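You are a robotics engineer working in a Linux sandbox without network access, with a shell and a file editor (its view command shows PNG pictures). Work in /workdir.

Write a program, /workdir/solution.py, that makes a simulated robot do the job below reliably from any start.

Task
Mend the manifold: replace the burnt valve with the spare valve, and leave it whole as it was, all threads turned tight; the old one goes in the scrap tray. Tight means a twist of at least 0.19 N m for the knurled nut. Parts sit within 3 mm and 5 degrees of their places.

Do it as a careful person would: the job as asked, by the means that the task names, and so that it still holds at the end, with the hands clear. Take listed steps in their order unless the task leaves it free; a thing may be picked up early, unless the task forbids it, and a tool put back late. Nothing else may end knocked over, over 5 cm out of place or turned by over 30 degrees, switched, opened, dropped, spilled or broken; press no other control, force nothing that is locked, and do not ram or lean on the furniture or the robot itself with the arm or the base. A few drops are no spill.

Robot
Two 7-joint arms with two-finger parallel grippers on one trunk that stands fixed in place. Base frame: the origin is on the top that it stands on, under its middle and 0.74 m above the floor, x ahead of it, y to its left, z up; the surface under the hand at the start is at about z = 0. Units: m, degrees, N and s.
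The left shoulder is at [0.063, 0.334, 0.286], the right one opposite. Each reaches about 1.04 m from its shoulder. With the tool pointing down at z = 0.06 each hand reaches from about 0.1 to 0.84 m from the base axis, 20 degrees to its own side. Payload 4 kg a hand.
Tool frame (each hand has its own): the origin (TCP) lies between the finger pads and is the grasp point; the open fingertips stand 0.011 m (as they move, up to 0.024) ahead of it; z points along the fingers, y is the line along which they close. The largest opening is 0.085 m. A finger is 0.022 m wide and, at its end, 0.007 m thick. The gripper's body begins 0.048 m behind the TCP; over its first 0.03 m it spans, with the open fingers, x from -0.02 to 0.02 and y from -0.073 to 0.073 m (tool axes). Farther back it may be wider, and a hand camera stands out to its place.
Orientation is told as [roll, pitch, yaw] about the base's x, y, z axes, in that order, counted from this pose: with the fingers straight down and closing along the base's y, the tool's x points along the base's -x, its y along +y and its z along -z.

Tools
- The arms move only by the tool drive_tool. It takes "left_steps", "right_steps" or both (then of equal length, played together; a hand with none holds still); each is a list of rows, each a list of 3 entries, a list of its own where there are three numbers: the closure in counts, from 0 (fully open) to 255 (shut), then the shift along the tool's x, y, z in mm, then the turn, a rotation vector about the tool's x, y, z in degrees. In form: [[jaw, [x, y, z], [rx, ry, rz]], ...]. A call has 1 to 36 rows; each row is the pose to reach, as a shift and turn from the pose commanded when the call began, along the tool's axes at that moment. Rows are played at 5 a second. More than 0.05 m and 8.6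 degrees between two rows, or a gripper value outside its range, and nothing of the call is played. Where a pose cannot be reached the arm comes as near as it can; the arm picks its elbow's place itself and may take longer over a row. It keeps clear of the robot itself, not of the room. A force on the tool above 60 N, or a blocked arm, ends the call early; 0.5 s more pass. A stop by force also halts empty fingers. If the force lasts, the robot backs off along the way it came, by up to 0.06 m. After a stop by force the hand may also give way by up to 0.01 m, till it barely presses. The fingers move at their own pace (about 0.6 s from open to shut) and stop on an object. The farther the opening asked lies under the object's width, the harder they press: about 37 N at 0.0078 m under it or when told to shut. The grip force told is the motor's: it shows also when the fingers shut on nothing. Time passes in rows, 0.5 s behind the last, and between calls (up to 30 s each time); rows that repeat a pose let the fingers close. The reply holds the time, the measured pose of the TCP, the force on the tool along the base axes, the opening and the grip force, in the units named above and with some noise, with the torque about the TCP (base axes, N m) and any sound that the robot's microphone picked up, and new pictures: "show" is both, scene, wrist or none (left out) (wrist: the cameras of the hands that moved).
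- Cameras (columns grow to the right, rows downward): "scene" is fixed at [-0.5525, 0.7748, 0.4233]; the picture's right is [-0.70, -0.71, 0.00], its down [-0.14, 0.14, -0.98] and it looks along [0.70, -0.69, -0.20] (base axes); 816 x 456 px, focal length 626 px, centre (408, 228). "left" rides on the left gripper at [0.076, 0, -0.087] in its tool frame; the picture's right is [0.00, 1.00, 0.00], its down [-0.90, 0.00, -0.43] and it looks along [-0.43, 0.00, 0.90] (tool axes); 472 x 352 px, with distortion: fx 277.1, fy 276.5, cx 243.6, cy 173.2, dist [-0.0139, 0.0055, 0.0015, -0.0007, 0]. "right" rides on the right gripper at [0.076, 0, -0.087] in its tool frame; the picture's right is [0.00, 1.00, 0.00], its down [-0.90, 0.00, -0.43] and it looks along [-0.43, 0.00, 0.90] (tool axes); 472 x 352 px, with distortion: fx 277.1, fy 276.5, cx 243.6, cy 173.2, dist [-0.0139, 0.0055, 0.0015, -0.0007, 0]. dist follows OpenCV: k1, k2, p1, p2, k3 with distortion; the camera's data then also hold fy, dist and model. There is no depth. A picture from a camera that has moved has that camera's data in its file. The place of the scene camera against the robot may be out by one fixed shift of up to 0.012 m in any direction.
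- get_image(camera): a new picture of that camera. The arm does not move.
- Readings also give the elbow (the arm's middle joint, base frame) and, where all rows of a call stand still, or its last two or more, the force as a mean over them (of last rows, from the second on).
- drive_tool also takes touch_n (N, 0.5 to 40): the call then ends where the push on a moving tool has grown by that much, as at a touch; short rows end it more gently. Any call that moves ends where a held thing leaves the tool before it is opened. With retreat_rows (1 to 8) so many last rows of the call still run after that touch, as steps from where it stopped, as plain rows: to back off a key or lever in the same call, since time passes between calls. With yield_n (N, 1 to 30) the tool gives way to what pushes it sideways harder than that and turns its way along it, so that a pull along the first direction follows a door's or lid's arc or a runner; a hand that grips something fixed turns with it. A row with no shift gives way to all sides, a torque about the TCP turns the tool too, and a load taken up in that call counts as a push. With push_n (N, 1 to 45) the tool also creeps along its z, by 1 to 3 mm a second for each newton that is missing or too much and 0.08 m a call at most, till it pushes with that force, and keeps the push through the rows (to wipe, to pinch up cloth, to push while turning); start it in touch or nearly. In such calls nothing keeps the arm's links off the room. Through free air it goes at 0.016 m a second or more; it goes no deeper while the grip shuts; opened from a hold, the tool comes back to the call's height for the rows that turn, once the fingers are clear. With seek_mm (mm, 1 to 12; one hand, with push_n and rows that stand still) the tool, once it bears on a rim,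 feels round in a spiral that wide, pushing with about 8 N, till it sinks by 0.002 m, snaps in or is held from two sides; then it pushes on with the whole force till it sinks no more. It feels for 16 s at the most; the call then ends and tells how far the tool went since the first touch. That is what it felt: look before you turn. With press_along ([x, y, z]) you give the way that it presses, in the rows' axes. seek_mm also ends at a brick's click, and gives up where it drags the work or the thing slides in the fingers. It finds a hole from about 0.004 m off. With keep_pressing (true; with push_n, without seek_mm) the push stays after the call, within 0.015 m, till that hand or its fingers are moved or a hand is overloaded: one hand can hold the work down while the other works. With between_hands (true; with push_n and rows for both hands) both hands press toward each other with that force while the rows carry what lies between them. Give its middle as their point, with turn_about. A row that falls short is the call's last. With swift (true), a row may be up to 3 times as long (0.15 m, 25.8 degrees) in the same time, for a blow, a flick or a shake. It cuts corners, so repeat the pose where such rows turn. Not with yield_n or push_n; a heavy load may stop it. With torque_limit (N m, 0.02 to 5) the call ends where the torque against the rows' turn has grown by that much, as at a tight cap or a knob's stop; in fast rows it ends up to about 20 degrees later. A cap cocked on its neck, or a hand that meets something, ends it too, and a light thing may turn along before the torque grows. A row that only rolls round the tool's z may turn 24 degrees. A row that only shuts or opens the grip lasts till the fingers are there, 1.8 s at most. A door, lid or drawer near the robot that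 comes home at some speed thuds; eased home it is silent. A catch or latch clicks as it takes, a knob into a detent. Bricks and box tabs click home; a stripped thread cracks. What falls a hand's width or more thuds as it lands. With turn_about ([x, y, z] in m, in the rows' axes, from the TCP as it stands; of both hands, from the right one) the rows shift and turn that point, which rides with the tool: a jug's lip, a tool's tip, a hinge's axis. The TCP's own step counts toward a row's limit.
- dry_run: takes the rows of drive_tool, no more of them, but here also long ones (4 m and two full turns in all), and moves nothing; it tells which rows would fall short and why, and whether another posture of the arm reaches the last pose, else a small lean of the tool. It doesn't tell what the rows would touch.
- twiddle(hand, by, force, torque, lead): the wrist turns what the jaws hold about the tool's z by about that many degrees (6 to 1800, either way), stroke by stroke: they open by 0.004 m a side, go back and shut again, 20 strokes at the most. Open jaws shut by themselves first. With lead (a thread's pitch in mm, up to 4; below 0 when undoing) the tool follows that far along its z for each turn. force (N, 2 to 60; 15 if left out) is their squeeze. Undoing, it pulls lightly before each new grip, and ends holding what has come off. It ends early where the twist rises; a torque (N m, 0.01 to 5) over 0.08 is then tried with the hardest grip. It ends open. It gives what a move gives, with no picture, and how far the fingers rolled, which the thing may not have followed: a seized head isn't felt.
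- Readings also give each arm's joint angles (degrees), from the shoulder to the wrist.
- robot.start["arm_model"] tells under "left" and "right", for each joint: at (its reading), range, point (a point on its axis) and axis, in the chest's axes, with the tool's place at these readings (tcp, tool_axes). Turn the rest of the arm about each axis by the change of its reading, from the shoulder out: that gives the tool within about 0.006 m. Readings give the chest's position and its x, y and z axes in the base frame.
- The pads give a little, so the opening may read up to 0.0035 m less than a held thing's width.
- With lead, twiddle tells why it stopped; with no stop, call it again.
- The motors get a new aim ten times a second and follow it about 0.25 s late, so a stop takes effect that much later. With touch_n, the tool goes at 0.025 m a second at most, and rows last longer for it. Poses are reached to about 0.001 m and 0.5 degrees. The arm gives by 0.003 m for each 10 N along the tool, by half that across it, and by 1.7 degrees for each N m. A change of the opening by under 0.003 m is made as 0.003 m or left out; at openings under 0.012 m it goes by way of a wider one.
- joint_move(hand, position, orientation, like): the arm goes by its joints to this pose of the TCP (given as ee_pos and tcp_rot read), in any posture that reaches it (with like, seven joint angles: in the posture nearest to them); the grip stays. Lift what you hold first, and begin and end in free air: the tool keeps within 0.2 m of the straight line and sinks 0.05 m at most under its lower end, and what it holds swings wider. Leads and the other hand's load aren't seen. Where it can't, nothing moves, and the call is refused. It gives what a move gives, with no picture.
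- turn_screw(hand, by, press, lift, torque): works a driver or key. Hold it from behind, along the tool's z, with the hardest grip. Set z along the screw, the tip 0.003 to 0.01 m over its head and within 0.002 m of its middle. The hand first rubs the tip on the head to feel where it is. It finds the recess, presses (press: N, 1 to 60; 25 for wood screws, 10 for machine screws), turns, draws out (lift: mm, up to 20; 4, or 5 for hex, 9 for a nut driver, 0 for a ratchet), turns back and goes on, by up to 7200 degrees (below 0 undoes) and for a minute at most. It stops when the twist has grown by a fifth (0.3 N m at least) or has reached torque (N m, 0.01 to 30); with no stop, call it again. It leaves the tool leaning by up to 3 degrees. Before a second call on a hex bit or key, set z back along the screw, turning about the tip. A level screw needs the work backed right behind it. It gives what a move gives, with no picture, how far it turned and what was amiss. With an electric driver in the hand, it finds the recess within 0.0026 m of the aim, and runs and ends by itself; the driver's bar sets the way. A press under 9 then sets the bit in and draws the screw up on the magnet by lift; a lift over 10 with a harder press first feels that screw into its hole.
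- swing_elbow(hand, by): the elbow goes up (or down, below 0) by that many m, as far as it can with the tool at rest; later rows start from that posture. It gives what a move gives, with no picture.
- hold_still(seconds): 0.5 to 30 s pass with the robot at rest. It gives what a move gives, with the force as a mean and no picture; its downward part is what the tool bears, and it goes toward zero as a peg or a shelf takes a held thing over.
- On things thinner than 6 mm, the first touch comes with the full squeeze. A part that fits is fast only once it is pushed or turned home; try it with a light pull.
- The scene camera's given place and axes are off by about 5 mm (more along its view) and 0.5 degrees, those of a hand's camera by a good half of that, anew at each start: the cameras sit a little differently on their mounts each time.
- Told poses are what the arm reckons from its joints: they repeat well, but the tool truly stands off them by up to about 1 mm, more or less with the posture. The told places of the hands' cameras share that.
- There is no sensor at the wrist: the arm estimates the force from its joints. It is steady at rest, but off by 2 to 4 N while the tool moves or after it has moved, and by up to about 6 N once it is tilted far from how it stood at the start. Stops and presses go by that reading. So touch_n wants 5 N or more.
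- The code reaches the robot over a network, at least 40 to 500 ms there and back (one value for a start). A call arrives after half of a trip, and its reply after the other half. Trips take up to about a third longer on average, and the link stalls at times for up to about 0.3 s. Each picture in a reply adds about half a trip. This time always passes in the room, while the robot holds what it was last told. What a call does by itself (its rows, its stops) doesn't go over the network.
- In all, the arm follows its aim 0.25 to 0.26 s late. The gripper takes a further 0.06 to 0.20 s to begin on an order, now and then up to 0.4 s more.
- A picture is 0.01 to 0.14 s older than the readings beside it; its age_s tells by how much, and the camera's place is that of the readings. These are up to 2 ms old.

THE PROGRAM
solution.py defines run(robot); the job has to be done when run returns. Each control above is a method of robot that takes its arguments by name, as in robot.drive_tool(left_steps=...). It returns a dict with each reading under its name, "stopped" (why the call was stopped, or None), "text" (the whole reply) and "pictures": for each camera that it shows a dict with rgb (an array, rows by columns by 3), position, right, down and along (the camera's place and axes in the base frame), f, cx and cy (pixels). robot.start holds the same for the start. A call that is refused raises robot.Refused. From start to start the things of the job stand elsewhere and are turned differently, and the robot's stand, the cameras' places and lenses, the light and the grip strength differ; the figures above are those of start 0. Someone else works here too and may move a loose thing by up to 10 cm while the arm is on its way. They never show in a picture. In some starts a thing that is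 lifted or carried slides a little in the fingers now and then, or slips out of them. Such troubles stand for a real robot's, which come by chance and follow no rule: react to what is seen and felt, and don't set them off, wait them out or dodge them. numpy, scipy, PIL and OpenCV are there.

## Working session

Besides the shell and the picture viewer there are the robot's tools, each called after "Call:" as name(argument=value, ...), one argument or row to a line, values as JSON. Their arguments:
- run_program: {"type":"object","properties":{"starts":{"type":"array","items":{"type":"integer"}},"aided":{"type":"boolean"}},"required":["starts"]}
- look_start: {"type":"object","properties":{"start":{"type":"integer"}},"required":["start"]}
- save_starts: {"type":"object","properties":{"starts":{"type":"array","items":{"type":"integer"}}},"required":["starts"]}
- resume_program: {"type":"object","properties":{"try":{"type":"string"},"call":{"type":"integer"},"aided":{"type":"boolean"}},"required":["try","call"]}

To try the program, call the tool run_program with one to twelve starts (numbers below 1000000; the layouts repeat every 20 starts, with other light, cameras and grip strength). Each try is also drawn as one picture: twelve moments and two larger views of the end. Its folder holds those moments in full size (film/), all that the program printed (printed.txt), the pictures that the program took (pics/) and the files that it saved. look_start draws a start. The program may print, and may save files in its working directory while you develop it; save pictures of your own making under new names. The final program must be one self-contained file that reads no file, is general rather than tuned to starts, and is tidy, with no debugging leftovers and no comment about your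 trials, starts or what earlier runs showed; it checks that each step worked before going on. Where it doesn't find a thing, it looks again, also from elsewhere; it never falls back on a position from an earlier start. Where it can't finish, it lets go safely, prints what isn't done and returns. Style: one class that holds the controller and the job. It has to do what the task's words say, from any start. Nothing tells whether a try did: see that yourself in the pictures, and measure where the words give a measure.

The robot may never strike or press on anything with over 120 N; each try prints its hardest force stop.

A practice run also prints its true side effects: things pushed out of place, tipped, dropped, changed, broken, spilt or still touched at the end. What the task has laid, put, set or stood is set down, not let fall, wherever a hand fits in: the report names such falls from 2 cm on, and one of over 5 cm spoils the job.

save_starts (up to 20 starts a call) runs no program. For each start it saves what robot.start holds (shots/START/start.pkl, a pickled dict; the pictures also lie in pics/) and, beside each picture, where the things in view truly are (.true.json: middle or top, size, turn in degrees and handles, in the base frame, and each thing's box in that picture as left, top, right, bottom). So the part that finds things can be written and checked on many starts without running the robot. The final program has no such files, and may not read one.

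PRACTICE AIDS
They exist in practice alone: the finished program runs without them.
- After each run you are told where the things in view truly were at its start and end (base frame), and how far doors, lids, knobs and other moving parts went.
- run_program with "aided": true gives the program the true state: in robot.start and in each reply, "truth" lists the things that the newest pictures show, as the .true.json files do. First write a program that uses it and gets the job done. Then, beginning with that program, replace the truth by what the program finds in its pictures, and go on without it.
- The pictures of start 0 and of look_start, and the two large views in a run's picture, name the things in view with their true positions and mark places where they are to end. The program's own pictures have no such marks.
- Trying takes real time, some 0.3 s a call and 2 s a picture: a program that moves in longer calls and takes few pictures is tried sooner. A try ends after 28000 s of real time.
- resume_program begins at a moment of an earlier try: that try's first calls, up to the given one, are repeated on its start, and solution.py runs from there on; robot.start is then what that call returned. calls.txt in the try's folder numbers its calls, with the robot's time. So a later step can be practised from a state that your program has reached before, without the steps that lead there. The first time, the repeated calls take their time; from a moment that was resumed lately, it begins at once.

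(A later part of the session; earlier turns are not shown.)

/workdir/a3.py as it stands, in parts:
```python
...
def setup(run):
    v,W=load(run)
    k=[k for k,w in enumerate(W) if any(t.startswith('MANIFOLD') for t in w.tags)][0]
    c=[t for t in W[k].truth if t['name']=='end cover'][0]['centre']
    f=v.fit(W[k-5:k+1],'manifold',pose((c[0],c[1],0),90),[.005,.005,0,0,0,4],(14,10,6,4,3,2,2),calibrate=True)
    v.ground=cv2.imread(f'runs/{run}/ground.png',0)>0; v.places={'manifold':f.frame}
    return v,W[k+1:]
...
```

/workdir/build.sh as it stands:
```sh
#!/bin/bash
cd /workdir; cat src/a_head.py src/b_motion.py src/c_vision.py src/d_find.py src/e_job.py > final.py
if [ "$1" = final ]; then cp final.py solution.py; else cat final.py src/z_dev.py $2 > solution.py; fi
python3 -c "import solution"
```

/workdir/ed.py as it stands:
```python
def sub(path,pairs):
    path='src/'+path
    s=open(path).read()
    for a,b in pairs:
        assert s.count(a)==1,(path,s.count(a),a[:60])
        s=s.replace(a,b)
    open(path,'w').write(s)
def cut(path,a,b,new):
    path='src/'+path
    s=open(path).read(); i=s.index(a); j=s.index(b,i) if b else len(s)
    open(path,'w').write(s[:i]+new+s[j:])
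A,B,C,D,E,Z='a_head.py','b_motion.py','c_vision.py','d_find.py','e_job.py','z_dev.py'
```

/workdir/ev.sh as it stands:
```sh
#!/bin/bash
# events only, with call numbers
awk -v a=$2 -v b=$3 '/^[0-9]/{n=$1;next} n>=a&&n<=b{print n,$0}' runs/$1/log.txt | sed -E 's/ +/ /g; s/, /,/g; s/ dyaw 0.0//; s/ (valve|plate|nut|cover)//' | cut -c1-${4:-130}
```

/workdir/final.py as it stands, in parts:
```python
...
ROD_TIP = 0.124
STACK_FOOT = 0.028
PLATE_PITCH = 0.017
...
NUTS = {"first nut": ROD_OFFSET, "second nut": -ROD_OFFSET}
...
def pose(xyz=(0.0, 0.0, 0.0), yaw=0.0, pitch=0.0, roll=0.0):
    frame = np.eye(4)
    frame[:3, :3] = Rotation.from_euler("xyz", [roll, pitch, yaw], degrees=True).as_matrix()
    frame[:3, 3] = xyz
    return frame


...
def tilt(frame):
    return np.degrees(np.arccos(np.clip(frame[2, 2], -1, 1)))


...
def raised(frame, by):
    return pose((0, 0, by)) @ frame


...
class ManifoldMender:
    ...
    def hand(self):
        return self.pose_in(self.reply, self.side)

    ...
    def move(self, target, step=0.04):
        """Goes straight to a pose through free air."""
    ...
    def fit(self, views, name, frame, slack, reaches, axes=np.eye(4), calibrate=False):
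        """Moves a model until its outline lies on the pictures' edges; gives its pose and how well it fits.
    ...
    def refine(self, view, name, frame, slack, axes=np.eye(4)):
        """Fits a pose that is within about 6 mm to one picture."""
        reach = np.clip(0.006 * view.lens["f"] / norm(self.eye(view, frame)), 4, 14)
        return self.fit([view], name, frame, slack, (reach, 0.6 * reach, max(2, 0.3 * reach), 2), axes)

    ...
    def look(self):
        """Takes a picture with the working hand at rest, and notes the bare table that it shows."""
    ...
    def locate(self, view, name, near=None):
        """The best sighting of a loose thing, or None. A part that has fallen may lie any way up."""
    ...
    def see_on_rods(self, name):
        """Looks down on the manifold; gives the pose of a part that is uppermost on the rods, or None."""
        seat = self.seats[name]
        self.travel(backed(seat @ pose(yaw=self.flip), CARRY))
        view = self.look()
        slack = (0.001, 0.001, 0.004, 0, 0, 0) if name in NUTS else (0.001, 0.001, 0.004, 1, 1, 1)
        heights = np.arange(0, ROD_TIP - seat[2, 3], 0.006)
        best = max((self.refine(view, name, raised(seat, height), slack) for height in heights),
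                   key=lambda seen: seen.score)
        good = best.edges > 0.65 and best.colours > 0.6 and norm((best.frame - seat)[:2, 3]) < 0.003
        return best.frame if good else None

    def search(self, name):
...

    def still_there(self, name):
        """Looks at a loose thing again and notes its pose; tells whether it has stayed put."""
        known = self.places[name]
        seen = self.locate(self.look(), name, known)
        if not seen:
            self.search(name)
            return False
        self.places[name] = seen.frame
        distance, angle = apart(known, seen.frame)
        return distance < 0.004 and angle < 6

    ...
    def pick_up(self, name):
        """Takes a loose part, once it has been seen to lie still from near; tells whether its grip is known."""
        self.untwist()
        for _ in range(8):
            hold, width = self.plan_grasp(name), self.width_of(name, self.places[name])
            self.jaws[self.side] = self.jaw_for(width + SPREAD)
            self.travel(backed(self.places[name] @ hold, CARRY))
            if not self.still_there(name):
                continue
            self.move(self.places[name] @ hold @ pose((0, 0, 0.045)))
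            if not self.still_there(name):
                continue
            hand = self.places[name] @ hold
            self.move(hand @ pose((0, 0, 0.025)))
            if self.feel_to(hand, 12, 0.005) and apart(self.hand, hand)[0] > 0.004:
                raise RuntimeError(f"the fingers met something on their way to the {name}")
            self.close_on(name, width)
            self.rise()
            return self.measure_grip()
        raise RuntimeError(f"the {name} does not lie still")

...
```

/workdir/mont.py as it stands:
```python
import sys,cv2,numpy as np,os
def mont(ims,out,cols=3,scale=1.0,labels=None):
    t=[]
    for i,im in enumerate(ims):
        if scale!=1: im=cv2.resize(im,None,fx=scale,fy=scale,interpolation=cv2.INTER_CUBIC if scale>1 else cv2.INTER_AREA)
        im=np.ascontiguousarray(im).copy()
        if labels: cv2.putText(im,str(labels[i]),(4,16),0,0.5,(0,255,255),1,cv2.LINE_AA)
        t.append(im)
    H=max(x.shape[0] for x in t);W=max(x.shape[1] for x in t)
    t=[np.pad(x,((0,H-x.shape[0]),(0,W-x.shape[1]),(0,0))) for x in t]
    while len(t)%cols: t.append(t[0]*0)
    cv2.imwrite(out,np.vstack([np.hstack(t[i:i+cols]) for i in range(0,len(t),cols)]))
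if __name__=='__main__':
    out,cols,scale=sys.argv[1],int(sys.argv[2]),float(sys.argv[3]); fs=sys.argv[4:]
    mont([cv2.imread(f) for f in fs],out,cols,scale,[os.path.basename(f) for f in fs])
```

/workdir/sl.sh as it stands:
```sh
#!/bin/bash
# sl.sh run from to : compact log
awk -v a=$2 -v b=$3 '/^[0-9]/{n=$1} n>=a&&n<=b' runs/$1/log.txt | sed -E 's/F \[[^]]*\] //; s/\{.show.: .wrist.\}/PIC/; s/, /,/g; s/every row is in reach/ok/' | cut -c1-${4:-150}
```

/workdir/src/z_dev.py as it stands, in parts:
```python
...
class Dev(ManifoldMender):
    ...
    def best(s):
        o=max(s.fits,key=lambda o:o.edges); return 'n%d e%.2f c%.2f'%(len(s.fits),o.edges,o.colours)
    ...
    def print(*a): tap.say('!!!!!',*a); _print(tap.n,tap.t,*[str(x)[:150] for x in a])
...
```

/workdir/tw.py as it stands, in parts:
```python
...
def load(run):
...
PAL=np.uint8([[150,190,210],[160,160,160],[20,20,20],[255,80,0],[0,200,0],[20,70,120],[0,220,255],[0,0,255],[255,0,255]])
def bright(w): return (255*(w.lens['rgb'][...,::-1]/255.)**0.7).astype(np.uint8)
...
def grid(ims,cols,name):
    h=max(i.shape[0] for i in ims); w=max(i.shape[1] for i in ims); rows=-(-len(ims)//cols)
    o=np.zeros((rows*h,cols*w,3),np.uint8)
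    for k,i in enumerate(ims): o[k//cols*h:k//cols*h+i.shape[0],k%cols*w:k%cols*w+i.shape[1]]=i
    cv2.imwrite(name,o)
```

```bash
cd /workdir; ./ev.sh 013_start8 0 110 | head -70; echo; ./ev.sh 013_start15 100 260 | head -60; cat tw.py
```

```text
 ===== unfold_arms None
4 ===== survey None
5 LOC manifold none
5 LOC scrap tray none
5 LOC spare [243.3,-483.5,0.0] y-94.5 t0.0 e0.98 c0.85 ERR [2.2,-2.0,-0.5] dyaw -0.5 ttilt 0
6 LOC manifold none
6 LOC scrap tray [271.5,101.7,0.0] y-90.3 t0.0 e0.63 c0.99 ERR [1.5,1.7,0.0] dyaw 179.7 ttilt 0
6 LOC spare none
9 LOC manifold none
9 LOC scrap tray [270.3,102.0,0.0] y89.4 t0.0 e0.75 c1.00 ERR [0.3,2.0,0.0] dyaw -0.6 ttilt 0
9 LOC spare none
13 LOC manifold [240.0,-148.8,0.0] y90.2 t0.0 e0.72 c0.91 
13 LOC scrap tray [270.2,99.3,0.0] y90.1 t0.0 e0.76 c1.00 ERR [0.2,-0.7,0.0] dyaw 0.1 ttilt 0
13 LOC spare none
17 LOC manifold none
17 LOC scrap tray none
17 LOC spare none
17 ===== measure_manifold None
30 MANIFOLD [239.4,-150.7,0.0] y89.6 t0.0 [ 1.4 1.3 -4. ] [ 0.27 -0.1 0.13]
30 ===== make_ready spare
32 GRASP spare right [20.0,0.0,26.5] y-0.0 t0.0
33 GRASP spare right [20.0,0.0,26.5] y-0.0 t0.0
35 LOC spare [239.5,-478.3,0.0] y-94.7 t0.0 e0.82 c0.97 ERR [-1.6,3.2,-0.5] dyaw -0.7 ttilt 0
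36 GRASP spare right [20.0,0.0,26.5] y-0.0 t0.0
38 LOC spare [239.5,-478.4,0.0] y-94.7 t0.0 e0.82 c0.94 ERR [-1.7,3.1,-0.5] dyaw -0.7 ttilt 0
40 LOC spare none
42 LOC spare [239.6,-478.5,0.0] y-94.6 t0.0 e0.82 c0.97 ERR [-1.5,3.0,-0.5] dyaw -0.6 ttilt 0
45 LOC spare [243.7,-483.2,0.0] y-94.8 t0.0 e0.98 c0.85 ERR [2.5,-1.7,-0.5] dyaw -0.8 ttilt 0
46 GRASP spare right [20.0,0.0,26.5] y-0.0 t0.0
48 LOC spare [239.8,-478.3,0.0] y-94.7 t0.0 e0.83 c0.98 ERR [-1.4,3.1,-0.5] dyaw -0.7 ttilt 0
49 GRASP spare right [20.0,0.0,26.5] y-0.0 t0.0
51 LOC spare [239.4,-478.1,0.0] y-94.7 t0.0 e0.83 c0.98 ERR [-1.8,3.3,-0.5] dyaw -0.7 ttilt 0
53 LOC spare none
55 LOC spare [239.6,-478.4,0.0] y-94.7 t0.0 e0.82 c0.98 ERR [-1.5,3.1,-0.5] dyaw -0.7 ttilt 0
58 LOC spare [243.6,-483.2,0.0] y-94.6 t0.0 e0.99 c0.85 ERR [2.4,-1.8,-0.5] dyaw -0.6 ttilt 0
59 LOC spare none
63 LOC spare none
66 LOC spare none
70 LOC spare none
72 GRASP spare right [20.0,0.0,26.5] y-0.0 t0.0
74 LOC spare [239.6,-478.4,0.0] y-94.7 t0.0 e0.83 c0.97 ERR [-1.5,3.0,-0.5] dyaw -0.7 ttilt 0
75 GRASP spare right [20.0,0.0,26.5] y-0.0 t0.0
77 LOC spare [239.6,-478.4,0.0] y-94.7 t0.0 e0.83 c0.98 ERR [-1.6,3.0,-0.5] dyaw -0.7 ttilt 0
79 LOC spare none
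81 LOC spare [239.3,-478.3,0.0] y-94.7 t0.0 e0.81 c0.95 ERR [-1.9,3.1,-0.5] dyaw -0.7 ttilt 0
84 LOC spare [243.4,-483.5,0.0] y-94.7 t0.0 e0.96 c0.85 ERR [2.2,-2.0,-0.5] dyaw -0.7 ttilt 0
85 GRASP spare right [20.0,0.0,26.5] y-0.0 t0.0
87 LOC spare [239.5,-478.1,0.0] y-94.7 t0.0 e0.83 c0.97 ERR [-1.6,3.4,-0.5] dyaw -0.7 ttilt 0
88 GRASP spare right [20.0,0.0,26.5] y-0.0 t0.0
90 LOC spare [239.4,-478.5,0.0] y-94.7 t0.0 e0.82 c0.97 ERR [-1.8,3.0,-0.5] dyaw -0.7 ttilt 0
92 LOC spare none
94 LOC spare [239.7,-478.2,0.0] y-94.7 t0.0 e0.83 c0.98 ERR [-1.4,3.3,-0.5] dyaw -0.7 ttilt 0
97 LOC spare [243.3,-483.4,0.0] y-94.7 t0.0 e0.98 c0.85 ERR [2.2,-1.9,-0.5] dyaw -0.7 ttilt 0
97 !!!!! Setback: the spare does not lie still.
99 LOC spare [243.4,-483.3,0.0] y-94.7 t0.0 e0.98 c0.85 ERR [2.2,-1.9,-0.5] dyaw -0.7 ttilt 0
102 GRASP spare right [20.0,0.0,26.5] y-0.0 t0.0
103 GRASP spare right [20.0,0.0,26.5] y-0.0 t0.0
105 LOC spare [239.6,-478.3,0.0] y-94.7 t0.0 e0.82 c0.96 ERR [-1.5,3.2,-0.5] dyaw -0.7 ttilt 0
106 GRASP spare right [20.0,0.0,26.5] y-0.0 t0.0
108 LOC spare [239.4,-478.1,0.0] y-94.7 t0.0 e0.81 c0.98 ERR [-1.7,3.4,-0.5] dyaw -0.7 ttilt 0
110 LOC spare none

100 LOC end none
101 LOC end none
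105 LOC end none
108 LOC end none
112 LOC end none
116 LOC end none
120 LOC end none
124 LOC end none
128 LOC end none
132 LOC end none
136 LOC end none
136 !!!!! Setback: the end was not found.
139 RODS end none n5 e0.90 c1.00 
140 LOC end none
141 LOC end none
144 LOC end none
147 LOC end none
150 LOC end none
154 LOC end none
157 LOC end none
160 LOC end none
164 LOC end none
167 LOC end none
171 LOC end none
171 !!!!! Setback: the end was not found.
174 RODS end none n5 e0.89 c1.00 
175 LOC end none
176 LOC end none
179 LOC end none
182 LOC end none
185 LOC end none
189 LOC end none
192 LOC end none
195 LOC end none
200 LOC end none
203 LOC end none
208 LOC end none
208 !!!!! Setback: the end was not found.
211 RODS end [0.0,-0.1,0.1] y-0.2 t0.9 n5 e0.84 c1.00 ERR [0.5,-0.9,0.6] ttilt 0
213 RODS end none n5 e0.85 c1.00 
213 !!!!! Setback: the end is not seen on top of the stack.
216 RODS end none n5 e0.85 c1.00 
217 LOC end none
218 LOC end none
221 LOC end none
224 LOC end none
228 LOC end none
233 LOC end none
236 LOC end none
239 LOC end none
243 LOC end none
247 LOC end none
252 LOC end none
252 !!!!! Setback: the end was not found.
252 ===== withdraw None
254 !!!!! Not done: taking off the end,taking off the grey valve,taking off the feed plate,scrapping the burnt valve,fitting the s
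import pickle,time,sys,os
from mont import mont
exec(open('final.py').read())
from PIL import Image
class Fake:
    Refused=Exception
    def __init__(s,start): s.start=start
def load(run):
    L=pickle.load(open(f'runs/{run}/calls.pkl','rb'))
    v=ManifoldMender(Fake(L[0][2])); out=[]; k=0
    txt=open(f'runs/{run}/log.txt').read().split('\n')
    after={};cur=0
    for l in txt:
        if l[:1].isdigit(): cur=int(l.split()[0])
        else: after.setdefault(cur,[]).append(l.strip())
    files=sorted(f for f in os.listdir(f'runs/{run}/pics') if f.endswith('png') and not f.startswith('000') and 'scene' not in f)
    for i,(n,a,r) in enumerate(L):
        if i==0 or isinstance(r,str) or not r.get('pictures'): continue
        for side in r['pictures']:
            f=files[k]; k+=1; assert side in f,(f,side,i)
            r['pictures'][side]['rgb']=np.array(Image.open(f'runs/{run}/pics/{f}').convert('RGB'))
            w=v.make_view(side,r); w.truth=r.get('truth'); w.i=i; w.tags=after.get(i,[]); w.reply=r; w.file=f; out.append(w)
    return v,out
def tpose(t):
    n=t['name']; off={'end cover':0,'feed plate':0.006,'knurled nut':0,'scrap tray':0}.get(n,-0.0105)
    return pose(t['centre'],t['yaw']+180)@pose((-off,0,-t['size'][2]/2))
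PAL=np.uint8([[150,190,210],[160,160,160],[20,20,20],[255,80,0],[0,200,0],[20,70,120],[0,220,255],[0,0,255],[255,0,255]])
def bright(w): return (255*(w.lens['rgb'][...,::-1]/255.)**0.7).astype(np.uint8)
def draw(v,w,name,T,z=4,pad=12):
    m=v.match_edges(w,v.models[name],T,2); px=v.project(w,placed(T,m.points))
    lo=np.maximum(px.min(0)-pad,0).astype(int); hi=(px.max(0)+pad).astype(int)
    im=bright(w)[lo[1]:hi[1],lo[0]:hi[0]]
    im=cv2.resize(im,None,fx=z,fy=z,interpolation=cv2.INTER_CUBIC)
    for p,t,wt in zip(px,m.targets,m.weights):
        q=lambda a:tuple(np.round((a-lo+0.5)*z-0.5).astype(int).tolist())
        if wt>0.2: cv2.line(im,q(p),q(t),(0,255,0),1)
        cv2.circle(im,q(p),1,(0,0,255),-1)
    return im
def grid(ims,cols,name):
    h=max(i.shape[0] for i in ims); w=max(i.shape[1] for i in ims); rows=-(-len(ims)//cols)
    o=np.zeros((rows*h,cols*w,3),np.uint8)
    for k,i in enumerate(ims): o[k//cols*h:k//cols*h+i.shape[0],k%cols*w:k%cols*w+i.shape[1]]=i
    cv2.imwrite(name,o)
```

```bash
cd /workdir; cat a3.py; ./ev.sh 013_start15 0 100 | tail -22; cat > b1.py <<'E'
from tw import *
v,W=load('013_start8')
ims=[]
for w in W:
    if w.i in (38,40):
        t=[t for t in w.truth if t['name']=='spare valve'][0]
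        print(w.i,t, w.hand[:3,3])
        ims+= [bright(w), np.vstack([PAL,[[255,255,255]]]).astype(np.uint8)[w.labels]]
grid(ims,2,'v/b1.png')
E
python3 b1.py
```

```text
# offline replay of LOC events: which rest is chosen
exec(open('tw.py').read())
import re
def setup(run):
    v,W=load(run)
    k=[k for k,w in enumerate(W) if any(t.startswith('MANIFOLD') for t in w.tags)][0]
    c=[t for t in W[k].truth if t['name']=='end cover'][0]['centre']
    f=v.fit(W[k-5:k+1],'manifold',pose((c[0],c[1],0),90),[.005,.005,0,0,0,4],(14,10,6,4,3,2,2),calibrate=True)
    v.ground=cv2.imread(f'runs/{run}/ground.png',0)>0; v.places={'manifold':f.frame}
    return v,W[k+1:]
if __name__=='__main__':
  for run in sys.argv[1:]:
    v,W=setup(run); v.fallen={'first nut'}; res=[]
    for w in W:
        if not any(t.startswith('LOC first nut [') for t in w.tags) or w.side!='left': continue
        t=[t for t in w.truth if t['name']=='knurled nut' and abs(t['centre'][2]-0.12)>0.002]
        if not t: continue
        t=t[0]; v.reply=w.reply; t0=time.time(); o=v.locate(w,'first nut')
        got=None if o is None else abs(turned_over('first nut',o.frame))
        res.append((got==round(t['tilt']/90)*90,None if o is None else o.edges))
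        if not res[-1][0]: print(w.i,t['tilt'],got,o and round(o.edges,2),'dist %.2f'%norm(w.camera[:3,3]-t['centre']),'angle %.0f'%np.degrees(np.arctan2(norm((w.camera[:3,3]-t['centre'])[:2]),(w.camera[:3,3]-t['centre'])[2])))
    print(run,len(res),sum(r[0] for r in res),np.percentile([r[1] for r in res if r[0]],[0,10,50]),time.time()-t0)
16 LOC manifold none
16 LOC scrap tray none
16 LOC spare [315.7,-312.8,0.0] y45.7 t0.0 e0.99 c0.87 ERR [2.4,2.6,-0.5] dyaw 0.7 ttilt 0
16 ===== measure_manifold None
29 MANIFOLD [190.3,-150.8,0.0] y90.2 t0.0 [ 2.3 0.7 -1.4] [ 0.21 -0.01 0.07]
29 ===== make_ready spare
30 GRASP spare left [0.0,0.0,26.5] y-0.0 t0.0
30 ===== unscrew first
51 GRIP first [0.2,0.5,-26.8] y-0.0 t1.6 n8 e0.91 c0.00 ERR [1.3,-0.3,0.5] ttilt 0
52 SPOT first [68.0,-142.0,0.0] y90.2 t0.0
55 GRIP first [0.3,0.3,-27.2] y-0.0 t3.1 n1 e0.91 c0.00 ERR [0.4,-0.4,1.0] ttilt 2
61 LOC first [67.9,-142.4,0.0] y-0.0 t0.0 e1.00 c1.00 ERR [0.9,-0.4,-0.5] ttilt 0
62 ===== unscrew second
83 GRIP second [1.2,0.5,-27.3] y-0.0 t1.8 n1 e0.88 c0.00 ERR [1.2,-0.2,0.8] ttilt 1
84 SPOT second [308.0,-154.0,0.0] y90.2 t0.0
87 GRIP second [0.4,-0.0,-26.8] y-0.0 t2.1 n1 e0.97 c1.00 ERR [0.9,-0.7,1.1] ttilt 2
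93 LOC second [309.2,-153.4,0.0] y-0.0 t0.0 e1.00 c1.00 ERR [0.2,-0.4,-0.5] ttilt 0
94 ===== take_off end
96 RODS end none n5 e0.81 c1.00 
96 !!!!! Setback: the end is not seen on top of the stack.
99 RODS end none n5 e0.85 c1.00 
100 LOC end none
38 {'name': 'spare valve', 'centre': [0.242, -0.471, 0.009], 'size': [0.129, 0.042, 0.017], 'yaw': 86.0, 'tilt': 0, 'foot_top_z': [0.0, 0.017]} [ 0.2369 -0.4981  0.1799]
40 {'name': 'spare valve', 'centre': [0.242, -0.471, 0.009], 'size': [0.129, 0.042, 0.017], 'yaw': 86.0, 'tilt': 0, 'foot_top_z': [0.0, 0.017]} [ 0.2365 -0.4989  0.0718]
```

View /workdir/v/b1.png

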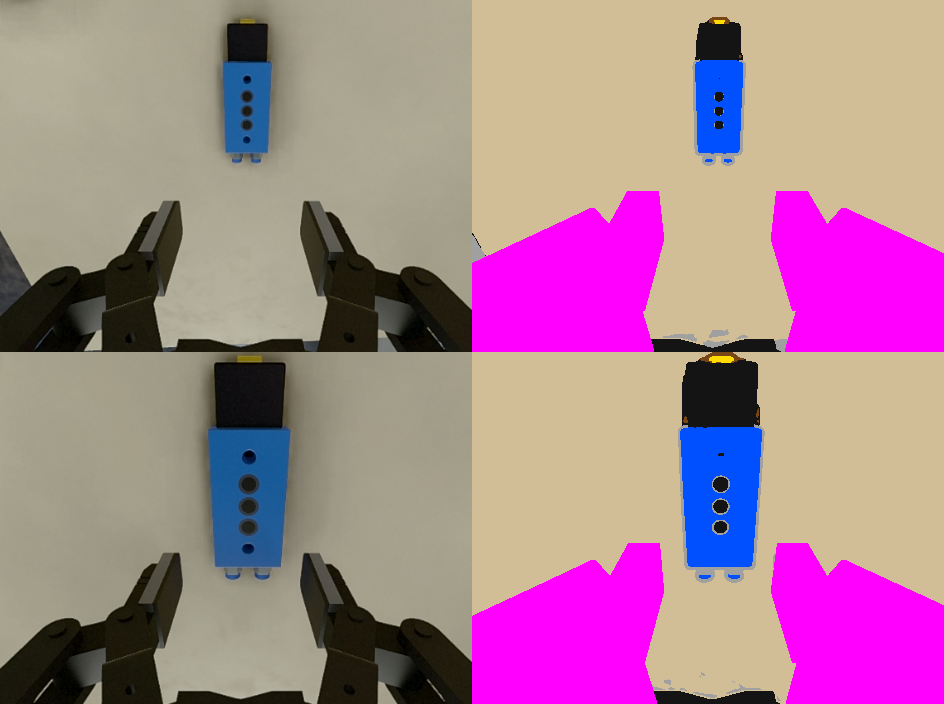

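```bash
cd /workdir; cat > b2.py <<'E'
from a3 import *
v,W=setup('013_start15')
foot=v.places['manifold']; ims=[]
for w in W:
    if w.i in (96,99,211):
        seat=raised(foot,STACK_FOOT+4*PLATE_PITCH); print(w.i)
        for h in np.arange(0,ROD_TIP-seat[2,3],0.006):
            s=v.refine(w,'end cover',raised(seat,h),(0.001, 0.001, 0.004, 1, 1, 1))
            print('  ',h,np.round((s.frame-seat)[:3,3]*1000,1),round(tilt(s.frame),1),'e%.2f c%.2f s%.2f'%(s.edges,s.colours,s.score))
        ims+=[bright(w),np.vstack([PAL,[[255,255,255]]]).astype(np.uint8)[w.labels]] if w.i==96 else []
grid(ims,2,'v/b2.png')
E
python3 b2.py
```

```text
96
   0.0 [0.2 0.7 0.2] 0.7 e0.80 c1.00 s1.45
   0.006 [0.2 0.6 0.3] 0.8 e0.78 c1.00 s1.42
   0.012 [ 0.1  3.4 -1.8] 3.5 e0.81 c1.00 s1.47
   0.018000000000000002 [-2.   0.5 15.2] 0.4 e0.48 c0.80 s0.76
   0.024 [ 2.5  0.1 19.9] 4.1 e0.56 c0.82 s0.90
99
   0.0 [0.1 0.6 0.3] 0.7 e0.80 c1.00 s1.45
   0.006 [0.1 0.7 0.3] 0.8 e0.78 c1.00 s1.42
   0.012 [ 0.   3.4 -1.8] 3.5 e0.85 c1.00 s1.52
   0.018000000000000002 [ 2.1  0.2 15.3] 0.9 e0.61 c0.82 s0.99
   0.024 [ 0.9 -1.6 25.9] 2.2 e0.40 c0.76 s0.60
211
   0.0 [ 0.1 -0.   0.2] 0.9 e0.85 c1.00 s1.52
   0.006 [ 0.1 -0.   0.2] 0.8 e0.83 c1.00 s1.50
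   0.012 [ 0.2  3.2 -1.9] 3.3 e0.84 c1.00 s1.51
   0.018000000000000002 [0.1 3.7 0. ] 0.7 e0.74 c0.95 s1.31
   0.024 [ 0.6 -1.6 25.7] 2.0 e0.44 c0.76 s0.66
```

```bash
cd /workdir; for s in 13 18 19 20 30 31 21 22; do echo "== $s"; grep -c '^[0-9]' runs/013_start$s/log.txt; ./ev.sh 013_start$s 0 999 | grep '!!!!!'; done; ./ev.sh 013_start30 0 999 | grep -B3 -A8 'Setback' | cut -c1-125 | head -80
```

```text
== 13
347
347 !!!!! The manifold is mended.
== 18
345
345 !!!!! The manifold is mended.
== 19
369
257 !!!!! Setback: the first slipped out of the fingers.
281 !!!!! Setback: the first slipped out of the fingers.
292 !!!!! Setback: the first slipped out of the fingers.
369 !!!!! The manifold is mended.
== 20
340
340 !!!!! The manifold is mended.
== 30
380
38 !!!!! Setback: the spare slipped out of the fingers.
173 !!!!! Setback: the burnt slipped out of the fingers.
183 !!!!! Setback: the burnt slipped out of the fingers.
284 !!!!! Setback: the end slipped out of the fingers.
380 !!!!! The manifold is mended.
== 31
326
326 !!!!! The manifold is mended.
== 21
319
319 !!!!! The manifold is mended.
== 22
320
320 !!!!! The manifold is mended.
30 GRASP spare left [-4.7,0.0,28.3] y180.0 t12.0
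32 LOC spare [306.2,-365.8,0.0] y-75.0 t0.0 e1.00 c0.89 ERR [-0.5,-0.6,-0.5] dyaw -0.0 ttilt 0
34 LOC spare [306.3,-365.4,0.0] y-75.0 t0.0 e1.00 c0.99 ERR [-0.4,-0.2,-0.5] dyaw -0.0 ttilt 0
38 !!!!! Setback: the spare slipped out of the fingers.
42 LOC spare [308.9,-365.7,0.0] y-58.3 t0.0 e1.00 c0.92 ERR [-0.6,-0.8,-0.5] dyaw 0.7 ttilt 0
43 GRASP spare left [-4.7,0.0,28.3] y180.0 t12.0
44 GRASP spare left [-4.7,0.0,28.3] y180.0 t12.0
46 LOC spare [309.3,-366.0,0.0] y-58.3 t0.0 e1.00 c0.92 ERR [-0.2,-1.0,-0.5] dyaw 0.7 ttilt 0
48 LOC spare [309.2,-365.5,0.0] y-58.3 t0.0 e1.00 c0.98 ERR [-0.3,-0.6,-0.5] dyaw 0.7 ttilt 0
53 GRIP spare [1.8,-0.5,-29.3] y-179.9 t11.9 n1 e0.94 c0.98 ERR [0.3,-0.0,-0.4] dyaw -0.2 ttilt 0
54 SPOT spare [356.0,-154.0,0.0] y90.2 t0.0
57 GRIP spare [2.9,0.1,-29.5] y-179.9 t11.9 n1 e0.97 c0.99 ERR [-0.8,-0.4,-0.9] dyaw 0.1 ttilt 0
--
167 LOC feed [392.9,-11.3,0.0] y90.3 t0.0 e1.00 c0.99 ERR [-0.1,-0.3,-0.5] dyaw 0.3 ttilt 0
168 ===== scrap burnt
170 RODS burnt [0.0,-0.2,0.2] y0.1 t0.1 n14 e0.89 c0.87 ERR [0.2,-0.9,-0.3] dyaw 0.3 ttilt 0
173 !!!!! Setback: the burnt slipped out of the fingers.
178 RODS burnt [-0.6,-0.3,0.1] y0.1 t0.7 n14 e0.92 c0.90 ERR [0.3,-0.6,-0.5] dyaw 0.3 ttilt 0
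180 RODS burnt [-0.5,-0.3,0.1] y0.1 t0.6 n14 e0.91 c0.89 ERR [0.4,-0.5,-0.5] dyaw 0.3 ttilt 0
183 !!!!! Setback: the burnt slipped out of the fingers.
188 RODS burnt [-0.2,-0.1,0.4] y-1.1 t0.5 n14 e0.88 c0.90 ERR [-0.1,-0.1,-0.1] dyaw 0.1 ttilt 0
190 RODS burnt [-0.3,-0.0,0.2] y-1.1 t0.6 n14 e0.84 c0.89 ERR [-0.2,-0.3,-0.3] dyaw 0.1 ttilt 0
194 GRIP burnt [0.8,-0.6,-26.5] y0.1 t0.3 n1 e1.00 c0.96 ERR [0.6,-0.3,-0.2] dyaw 0.3 ttilt 0
197 LOC scrap tray [269.0,98.1,0.0] y-89.7 t0.0 e0.81 c1.00 ERR [-1.0,-1.9,0.0] dyaw -179.7 ttilt 0
200 LOC scrap tray [269.0,98.0,0.0] y-89.6 t0.0 e0.79 c1.00 ERR [-1.0,-2.0,-0.0] dyaw -179.6 ttilt 0
201 LOC scrap tray [269.0,98.1,0.0] y-89.6 t0.0 e0.78 c1.00 ERR [-1.0,-1.9,-0.0] dyaw -179.6 ttilt 0
205 GRIP burnt [1.7,0.1,-26.4] y0.1 t0.4 n1 e1.00 c0.96 ERR [-0.5,-0.1,0.6] dyaw 0.3 ttilt 0
211 LOC burnt [269.6,88.0,4.0] y-89.7 t0.0 e1.00 c0.84 ERR [-0.4,-0.5,-0.5] dyaw 0.3 ttilt 0
--
276 GRASP end left [0.0,0.0,26.5] y-0.0 t0.0
278 LOC end [211.8,-323.0,0.0] y90.5 t0.0 e0.95 c1.00 ERR [-0.2,-1.0,0.5] dyaw 0.5 ttilt 0
280 LOC end [211.9,-322.5,0.0] y90.5 t0.0 e0.94 c1.00 ERR [-0.1,-0.5,0.5] dyaw 0.5 ttilt 0
284 !!!!! Setback: the end slipped out of the fingers.
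288 LOC end [212.0,-322.7,0.0] y90.7 t0.0 e0.95 c1.00 ERR [-0.0,-0.7,0.5] dyaw 0.7 ttilt 0
289 GRASP end left [0.0,0.0,26.5] y-0.0 t0.0
291 LOC end [211.9,-322.6,0.0] y90.6 t0.0 e0.94 c1.00 ERR [-0.1,-0.6,0.5] dyaw 0.6 ttilt 0
293 LOC end [212.1,-322.5,0.0] y90.5 t0.0 e0.94 c1.00 ERR [0.1,-0.5,0.5] dyaw 0.5 ttilt 0
298 GRIP end [1.1,-0.5,-27.3] y0.4 t0.4 n1 e0.99 c1.00 ERR [0.1,0.3,-0.9] dyaw 0.7 ttilt 0
301 GRIP end [0.7,-0.7,-33.6] y0.2 t0.4 n8 e0.94 c1.00 ERR [0.4,0.5,-0.0] dyaw -0.1 ttilt 1
308 RODS end [-0.2,0.3,-0.4] y0.0 t1.0 n5 e0.84 c1.00 ERR [0.6,0.6,0.1] dyaw 0.3 ttilt 0
308 ===== screw_on first
```

```bash
cd /workdir; ./sl.sh 013_start30 34 39 140;  ./sl.sh 013_start30 170 174 140; ./sl.sh 013_start30 281 285 140; ./sl.sh 013_start19 252 295 125 | grep -v dry; ls runs/013_start19; 
```

```text
34 drive l 1 86.1 [0.3029,-0.3519,0.0713] [0.0,11.8,104.8] o 0.0582 q [68,61,-5,50,4,57,3] PIC  
   LOC spare valve [306.3,-365.4,0.0] y-75.0 t0.0 e1.00 c0.99 ERR [-0.4,-0.2,-0.5] dyaw -0.0 ttilt 0
35 drive l 1 87.8 [0.3036,-0.3552,0.0524] [0.0,11.8,104.8] o 0.0582 q [68,63,-5,50,4,55,3]   
36 drive l 5 89.7 [0.3047,-0.3604,0.0274] [0.0,11.8,104.8] o 0.0582 q [68,66,-5,49,4,54,3] {'touch_n': 12}  
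37 drive l 1 91.4 [0.3047,-0.3602,0.0272] [0.0,11.8,104.8] o 0.0419 q [68,66,-5,49,4,54,3]   
38 drive l 11 93.3 [0.3009,-0.3437,0.1139] [0.0,12.1,104.8] o 0.0 q [68,57,-6,51,4,60,3]  stopped in row 7 (left hand): the held thing left 
!!!!! Setback: the spare valve slipped out of the fingers.
39 drive l 1 94.6 [0.3009,-0.3437,0.1136] [0.0,12.0,104.8] o 0.0122 q [68,57,-6,51,4,60,3]   
170 drive l 1 446.7 [0.2398,-0.1502,0.1799] [0.0,0.1,90.1] o 0.0579 q [90,37,35,85,-22,66,39] PIC  
   RODS burnt valve [0.0,-0.2,0.2] y0.1 t0.1 n14 e0.89 c0.87 ERR [0.2,-0.9,-0.3] dyaw 0.3 ttilt 0
171 drive l 6 450.2 [0.2406,-0.1505,0.0712] [0.0,0.0,90.1] o 0.0579 q [88,45,31,92,-28,51,43]   
172 drive l 1 452.1 [0.2401,-0.1506,0.0717] [-0.1,0.0,90.1] o 0.0419 q [88,45,31,92,-28,51,43]   
173 drive l 8 453.9 [0.2404,-0.1506,0.1468] [-0.2,0.0,90.2] o 0.0 q [90,39,34,87,-24,61,40]  stopped in row 6 (left hand): the held thing le
!!!!! Setback: the burnt valve slipped out of the fingers.
174 drive l 1 455.2 [0.2402,-0.1506,0.1471] [-0.1,-0.1,90.2] o 0.0122 q [90,39,34,87,-23,61,40]   
281 drive l 1 635.2 [0.2115,-0.3224,0.0512] [0.1,0.0,90.2] o 0.0579 q [85,64,25,48,-24,71,24]   
282 drive l 6 637.2 [0.2113,-0.3226,0.026] [0.1,0.0,90.2] o 0.0579 q [85,66,24,49,-24,68,24] {'touch_n': 12}  
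283 drive l 1 639.1 [0.2115,-0.3227,0.0265] [0.0,0.1,90.2] o 0.0419 q [85,66,24,49,-24,68,24]   
284 drive l 11 641.6 [0.2116,-0.3232,0.1338] [-0.1,0.0,90.3] o 0.0 q [85,60,26,42,-23,81,22]  stopped in row 8 (left hand): the held thing l
!!!!! Setback: the end cover slipped out of the fingers.
285 drive l 1 642.8 [0.2117,-0.3232,0.1339] [-0.1,0.0,90.3] o 0.0122 q [85,60,26,42,-23,81,22]   
252 drive l 1 550.5 [0.3547,-0.155,0.0504] [0.3,-0.1,89.5] o 0.0432 q [60,50,4,78,-4,52,35]   
253 drive l 6 552.6 [0.3549,-0.1553,0.0257] [0.3,-0.1,89.5] o 0.0432 q [60,52,4,79,-4,49,35] {'touch_n': 12}  
254 drive l 1 554.0 [0.355,-0.1553,0.0257] [0.2,0.0,89.5] o 0.026 q [60,52,4,79,-4,49,35]   
255 drive l 11 557.0 [0.3549,-0.1555,0.1798] [0.3,0.0,89.4] o 0.026 q [61,41,4,70,-3,69,34]   
256 drive l 1 557.9 [0.3552,-0.1555,0.179] [0.3,0.0,89.4] o 0.026 q [61,41,4,70,-3,69,34] PIC  
   GRIP first nut [0.3,-0.4,-25.4] y-0.0 t2.0 n1 e0.88 c1.00 ERR [0.5,0.5,0.0] dyaw 0.0 ttilt 0
257 drive l 19 560.9 [0.2933,-0.1375,0.1797] [0.4,1.1,166.4] o 0.0 q [78,35,24,84,-15,63,-38]  stopped in row 11 (left hand):
!!!!! Setback: the first nut slipped out of the fingers.
258 drive l 1 562.5 [0.2931,-0.1376,0.1798] [0.4,1.1,166.4] o 0.07 q [78,35,24,84,-15,63,-38]   
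259 drive l 1 563.4 [0.2931,-0.1376,0.1797] [0.4,1.1,166.4] o 0.07 q [78,35,24,84,-15,63,-38] PIC  
   LOC first nut none
260 drive r 1 564.7 [0.2803,-0.6,0.3595] [0.1,-0.1,90.0] o 0.0852 q [-46,5,6,92,0,84,-38] PIC  
   LOC first nut none
262 drive l 11 568.4 [0.3796,0.2204,0.3607] [0.1,0.0,90.3] o 0.07 q [39,3,22,94,-1,84,73]   
263 drive l 1 569.4 [0.3799,0.22,0.3603] [0.1,0.0,89.8] o 0.07 q [39,3,22,94,-1,84,73] PIC  
   LOC first nut none
265 drive l 5 571.9 [0.279,0.059,0.3602] [0.0,-0.1,89.8] o 0.07 q [56,5,6,92,0,84,40]   
266 drive l 1 572.9 [0.2795,0.0594,0.3602] [0.1,0.0,89.8] o 0.07 q [56,5,6,92,-1,84,40] PIC  
   LOC first nut [231.1,-27.5,0.0] y-0.0 t0.0 e1.00 c1.00 ERR [-0.9,-0.5,-0.5] dyaw 0.0 ttilt 180
   GRASP first nut left [0.0,0.0,26.5] y-120.5 t0.0
268 drive l 19 579.1 [0.2307,-0.0274,0.18] [0.2,0.1,-120.5] o 0.0432 q [80,21,20,108,-8,53,-115]   
269 drive l 1 580.0 [0.231,-0.0274,0.1805] [0.3,0.0,-120.6] o 0.0432 q [80,21,20,108,-8,53,-115] PIC  
   LOC first nut [232.0,-26.8,16.9] y-0.0 t180.0 e0.91 c1.00 ERR [0.0,0.2,-0.6] dyaw 0.0 ttilt 180
   GRASP first nut left [-0.0,0.0,-9.6] y120.5 t180.0
271 drive l 1 582.4 [0.2319,-0.0267,0.1803] [0.3,0.0,-120.6] o 0.0432 q [80,20,20,108,-8,53,-115]   
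272 drive l 1 583.4 [0.2318,-0.0268,0.1804] [0.3,0.0,-120.6] o 0.0432 q [80,20,20,108,-8,53,-115] PIC  
   LOC first nut [232.0,-26.7,16.9] y-0.0 t180.0 e0.91 c1.00 ERR [-0.0,0.3,-0.6] dyaw 0.0 ttilt 180
273 drive l 3 585.9 [0.2324,-0.0267,0.0718] [0.2,0.1,-120.6] o 0.0432 q [76,32,16,115,-15,34,-109]   
274 drive l 1 586.8 [0.2319,-0.0262,0.0714] [0.3,0.1,-120.6] o 0.0432 q [76,32,16,115,-15,34,-109] PIC  
   LOC first nut [232.4,-26.5,16.9] y-0.0 t180.0 e0.86 c1.00 ERR [0.4,0.5,-0.6] dyaw 0.0 ttilt 180
275 drive l 1 588.9 [0.2328,-0.0264,0.0515] [0.2,0.1,-120.6] o 0.0432 q [75,35,15,116,-16,31,-108]   
276 drive l 6 590.8 [0.2321,-0.0264,0.026] [0.2,0.1,-120.6] o 0.0432 q [73,38,13,117,-17,27,-107] {'touch_n': 12}  
277 drive l 1 592.7 [0.2321,-0.0265,0.0265] [0.3,0.1,-120.6] o 0.0264 q [73,38,13,117,-17,27,-107]   
278 drive l 11 595.7 [0.232,-0.0265,0.1808] [-0.1,0.0,-120.6] o 0.0264 q [79,21,20,108,-9,53,-114]   
279 drive l 1 596.6 [0.2322,-0.0265,0.1803] [-0.1,0.1,-120.6] o 0.0264 q [79,21,20,108,-9,53,-114] PIC  
   GRIP first nut [-0.9,0.3,-8.7] y-0.0 t174.8 n27 e0.83 c0.82 ERR [0.4,0.5,1.2] dyaw 0.0 ttilt 180
   SPOT first nut [356.0,-154.0,16.9] y89.5 t180.0
281 drive l 20 605.1 [0.3508,-0.1334,0.1799] [0.2,4.9,96.8] o 0.0 q [48,36,-15,81,8,59,20]  stopped in row 20 (left hand): th
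!!!!! Setback: the first nut slipped out of the fingers.
282 drive l 1 606.7 [0.3509,-0.1332,0.1796] [0.2,4.9,96.8] o 0.0704 q [48,36,-15,81,8,59,20]   
283 drive l 1 607.6 [0.3509,-0.1332,0.1796] [0.2,4.9,96.8] o 0.0704 q [48,36,-15,81,8,59,20] PIC  
   LOC first nut [343.1,-129.6,16.9] y-0.0 t180.0 e0.92 c1.00 ERR [0.1,0.4,-0.6] dyaw 0.0 ttilt 180
   GRASP first nut left [-0.1,14.0,-5.9] y-89.5 t120.0
285 drive l 8 611.7 [0.3444,0.0206,0.1803] [-0.8,59.9,88.9] o 0.0424 q [-38,62,-74,134,-2,0,82]   
286 drive l 1 612.6 [0.3447,0.0203,0.1802] [-0.5,59.9,89.1] o 0.0424 q [-38,62,-74,134,-2,0,82] PIC  
   LOC first nut [343.8,-130.3,16.9] y-0.0 t180.0 e0.92 c0.93 ERR [0.8,-0.3,-0.6] dyaw 0.0 ttilt 180
287 drive l 5 616.0 [0.3446,-0.0774,0.046] [-0.5,59.9,89.1] o 0.0424 q [-15,83,-60,128,2,-21,90]   
288 drive l 1 617.7 [0.3445,-0.0771,0.045] [-0.5,59.9,89.0] o 0.0424 q [-15,83,-60,128,3,-21,90] PIC  
   LOC first nut [343.3,-128.2,16.9] y-0.0 t180.0 e0.85 c1.00 ERR [0.3,1.8,-0.6] dyaw 0.0 ttilt 180
289 drive l 1 619.4 [0.3433,-0.0926,0.0353] [-0.5,59.9,89.1] o 0.0424 q [-12,84,-59,126,3,-22,90]   
290 drive l 6 621.4 [0.3435,-0.1144,0.0223] [-0.5,59.9,89.1] o 0.0424 q [-9,86,-59,124,3,-24,89] {'touch_n': 12}  
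291 drive l 1 622.7 [0.3436,-0.1143,0.023] [-0.6,59.9,89.0] o 0.0268 q [-9,86,-59,124,3,-24,89]   
292 drive l 14 626.2 [0.3444,0.0222,0.1804] [-0.6,59.8,89.1] o 0.0 q [-38,62,-74,134,-1,1,80]  stopped in row 14 (left hand):
!!!!! Setback: the first nut slipped out of the fingers.
293 drive l 1 627.7 [0.3446,0.0225,0.1803] [-0.5,59.9,89.1] o 0.07 q [-38,62,-74,134,0,1,80]   
294 drive l 1 628.7 [0.3446,0.0225,0.1804] [-0.5,59.9,89.1] o 0.07 q [-38,62,-74,134,0,1,80] PIC  
   LOC first nut [344.9,-32.7,0.0] y-0.0 t0.0 e0.90 c1.00 ERR [1.9,0.3,-0.5] dyaw 0.0 ttilt 0
   GRASP first nut left [0.0,0.0,26.5] y89.5 t0.0
calls.pkl
calls.txt
film
film.png
ground.png
log.txt
pics
printed.txt
solution.py
```

```bash
cd /workdir; grep -h MANIFOLD runs/0{09,10,13}*/log.txt | sed -E 's/.*t0.0 //' | tr -s ' ' | tr '\n' ';'; cat > b3.py <<'E'
from tw import *
v,W=load('013_start8')
for w in W:
    if w.i in (5,38,40):
        t=[t for t in w.truth if t['name']=='spare valve'][0]
        T=pose((0.2395,-0.4783,0),-94.7)
        s=v.refine(w,'spare valve',T,(0.006,0.006,0.003,0,0,8)); print(w.i,np.round(s.frame[:3,3]*1000,1),s.edges,s.colours)
E
python3 b3.py
```

```text
[-0.2 -0.5 -5.5] [ 0.53 -0.06 -0.17];[ 1.2 -0.2 -2.5] [0.57 0.15 0.23];[ 3.9 -1.1 1.9] [ 0.21 0.09 -0.3 ];[-1.3 3.4 3.7] [ 0.26 0.65 -0.48];[ 0.3 3. -4.8] [0.35 0.07 0.05];[1.9 1.9 3.7] [ 0. -0.34 0.64];[ 0.4 0.5 -6. ] [ 0.09 0.02 -0.03];[ 2.3 0.7 -1.4] [ 0.21 -0.01 0.07];[ 2. -1.5 4.1] [0.02 0.36 0.04];[-0.1 -4.2 3.7] [-0.13 -0.15 0.41];[-0.2 0.2 1.1] [-0.06 0.16 0.04];[-2.3 2.3 1.3] [ 0.12 0.07 -0.18];[ 1.4 -0.2 0. ] [ 0.03 -0.18 0.32];[0.2 0.2 2.1] [ 0.33 -0.15 -0.25];[ 0.4 1.3 -1.9] [ 0.37 0.05 -0.01];[ 1.4 1.3 -4. ] [ 0.27 -0.1 0.13];5 [ 242.7 -480.1   -6.6] 0.9942528735632183 0.8498329458362328
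38 [ 239.4 -479.8   -5.4] 0.9891891891891892 0.965559058511549
40 [ 239.6 -480.4   -5. ] 0.9945945945945946 0.9786376194206188
```

```bash
cd /workdir; cp -r src old/src013; cat > p1.py <<'E'
exec(open('ed.py').read())
sub(D,[('''        best = max((self.refine(view, name, raised(seat, height), slack) for height in heights),
                   key=lambda seen: seen.score)
        good = best.edges > 0.65 and best.colours > 0.6 and norm((best.frame - seat)[:2, 3]) < 0.003
        return best.frame if good else None
''','''        fits = [self.refine(view, name, raised(seat, height), slack) for height in heights]
        good = [fit for fit in fits if fit.edges > 0.65 and fit.colours > 0.6 and norm((fit.frame - seat)[:2, 3]) < 0.0025]
        return max(good, key=lambda fit: fit.score).frame if good else None
'''),
('''    def still_there(self, name):
        """Looks at a loose thing again and notes its pose; tells whether it has stayed put."""
        known = self.places[name]
        seen = self.locate(self.look(), name, known)
''','''    def level_camera(self, view, name):
        """Corrects the height of a camera by a plate that lies in its picture."""
        frame = self.places[name]
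        seen = self.refine(view, name, frame, (0.006, 0.006, 0.004, 0, 0, 4))
        if seen.edges > 0.9 and tilt(frame) % 90 < 1:
            camera = raised(view.camera @ self.mounts[view.side], (frame - seen.frame)[2, 3])
            self.mounts[view.side] = inv(view.camera) @ camera

    def still_there(self, name):
        """Looks at a loose thing again and notes its pose; tells whether it has stayed put."""
        known, view = self.places[name], self.look()
        if self.side == "right" and name not in NUTS:
            self.level_camera(view, name)
        seen = self.locate(view, name, known)
''')])
sub(E,[('''        for _ in range(8):
            hold, width''','''        for count in range(8):
            hold, width'''),
('''            self.move(self.places[name] @ hold @ pose((0, 0, 0.045)))
            if not self.still_there(name):''','''            self.move(self.places[name] @ hold @ pose((0, 0, 0.045)))
            if count < 4 and not self.still_there(name):''')])
E
python3 p1.py && ./build.sh; cat x1.py | head -60; cat runs/013_start19/printed.txt | tail -8
```

```text
def xrun(s):
    for a in (s.unfold_arms,s.survey,s.measure_manifold): s.attempt(a,None)
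    n='spare valve'
    s.attempt(s.make_ready,n)
    def flip(n):
        h=s.holds
        s.holds=lambda n:[(a,g[2:6]) for a,g in h(n)[:1]]
        s.pick_up(n); del s.holds
        s.hand_over(); s.measure_grip(); s.park()
    def right(n): s.fetch(n); s.park()
    s.attempt(flip,n)
    s.attempt(right,n)
    n='first nut'
    s.attempt(s.unscrew,n)
    def over(n):
        s.fetch(n)
        s.travel(pose((0.25,-0.3,CARRY),150,20)); s.drive([s.aim],[100]); s.drive([s.aim],[255])
    for k in range(2):
        try: over(n)
        except RuntimeError as e: print(e)
        s.make_safe(); s.search(n)
        s.attempt(right,n)
    s.withdraw()
Dev.run=xrun
257 560.9 Setback: the first nut slipped out of the fingers.
281 605.1 Setback: the first nut slipped out of the fingers.
292 626.2 Setback: the first nut slipped out of the fingers.
369 942.6 The manifold is mended.
```

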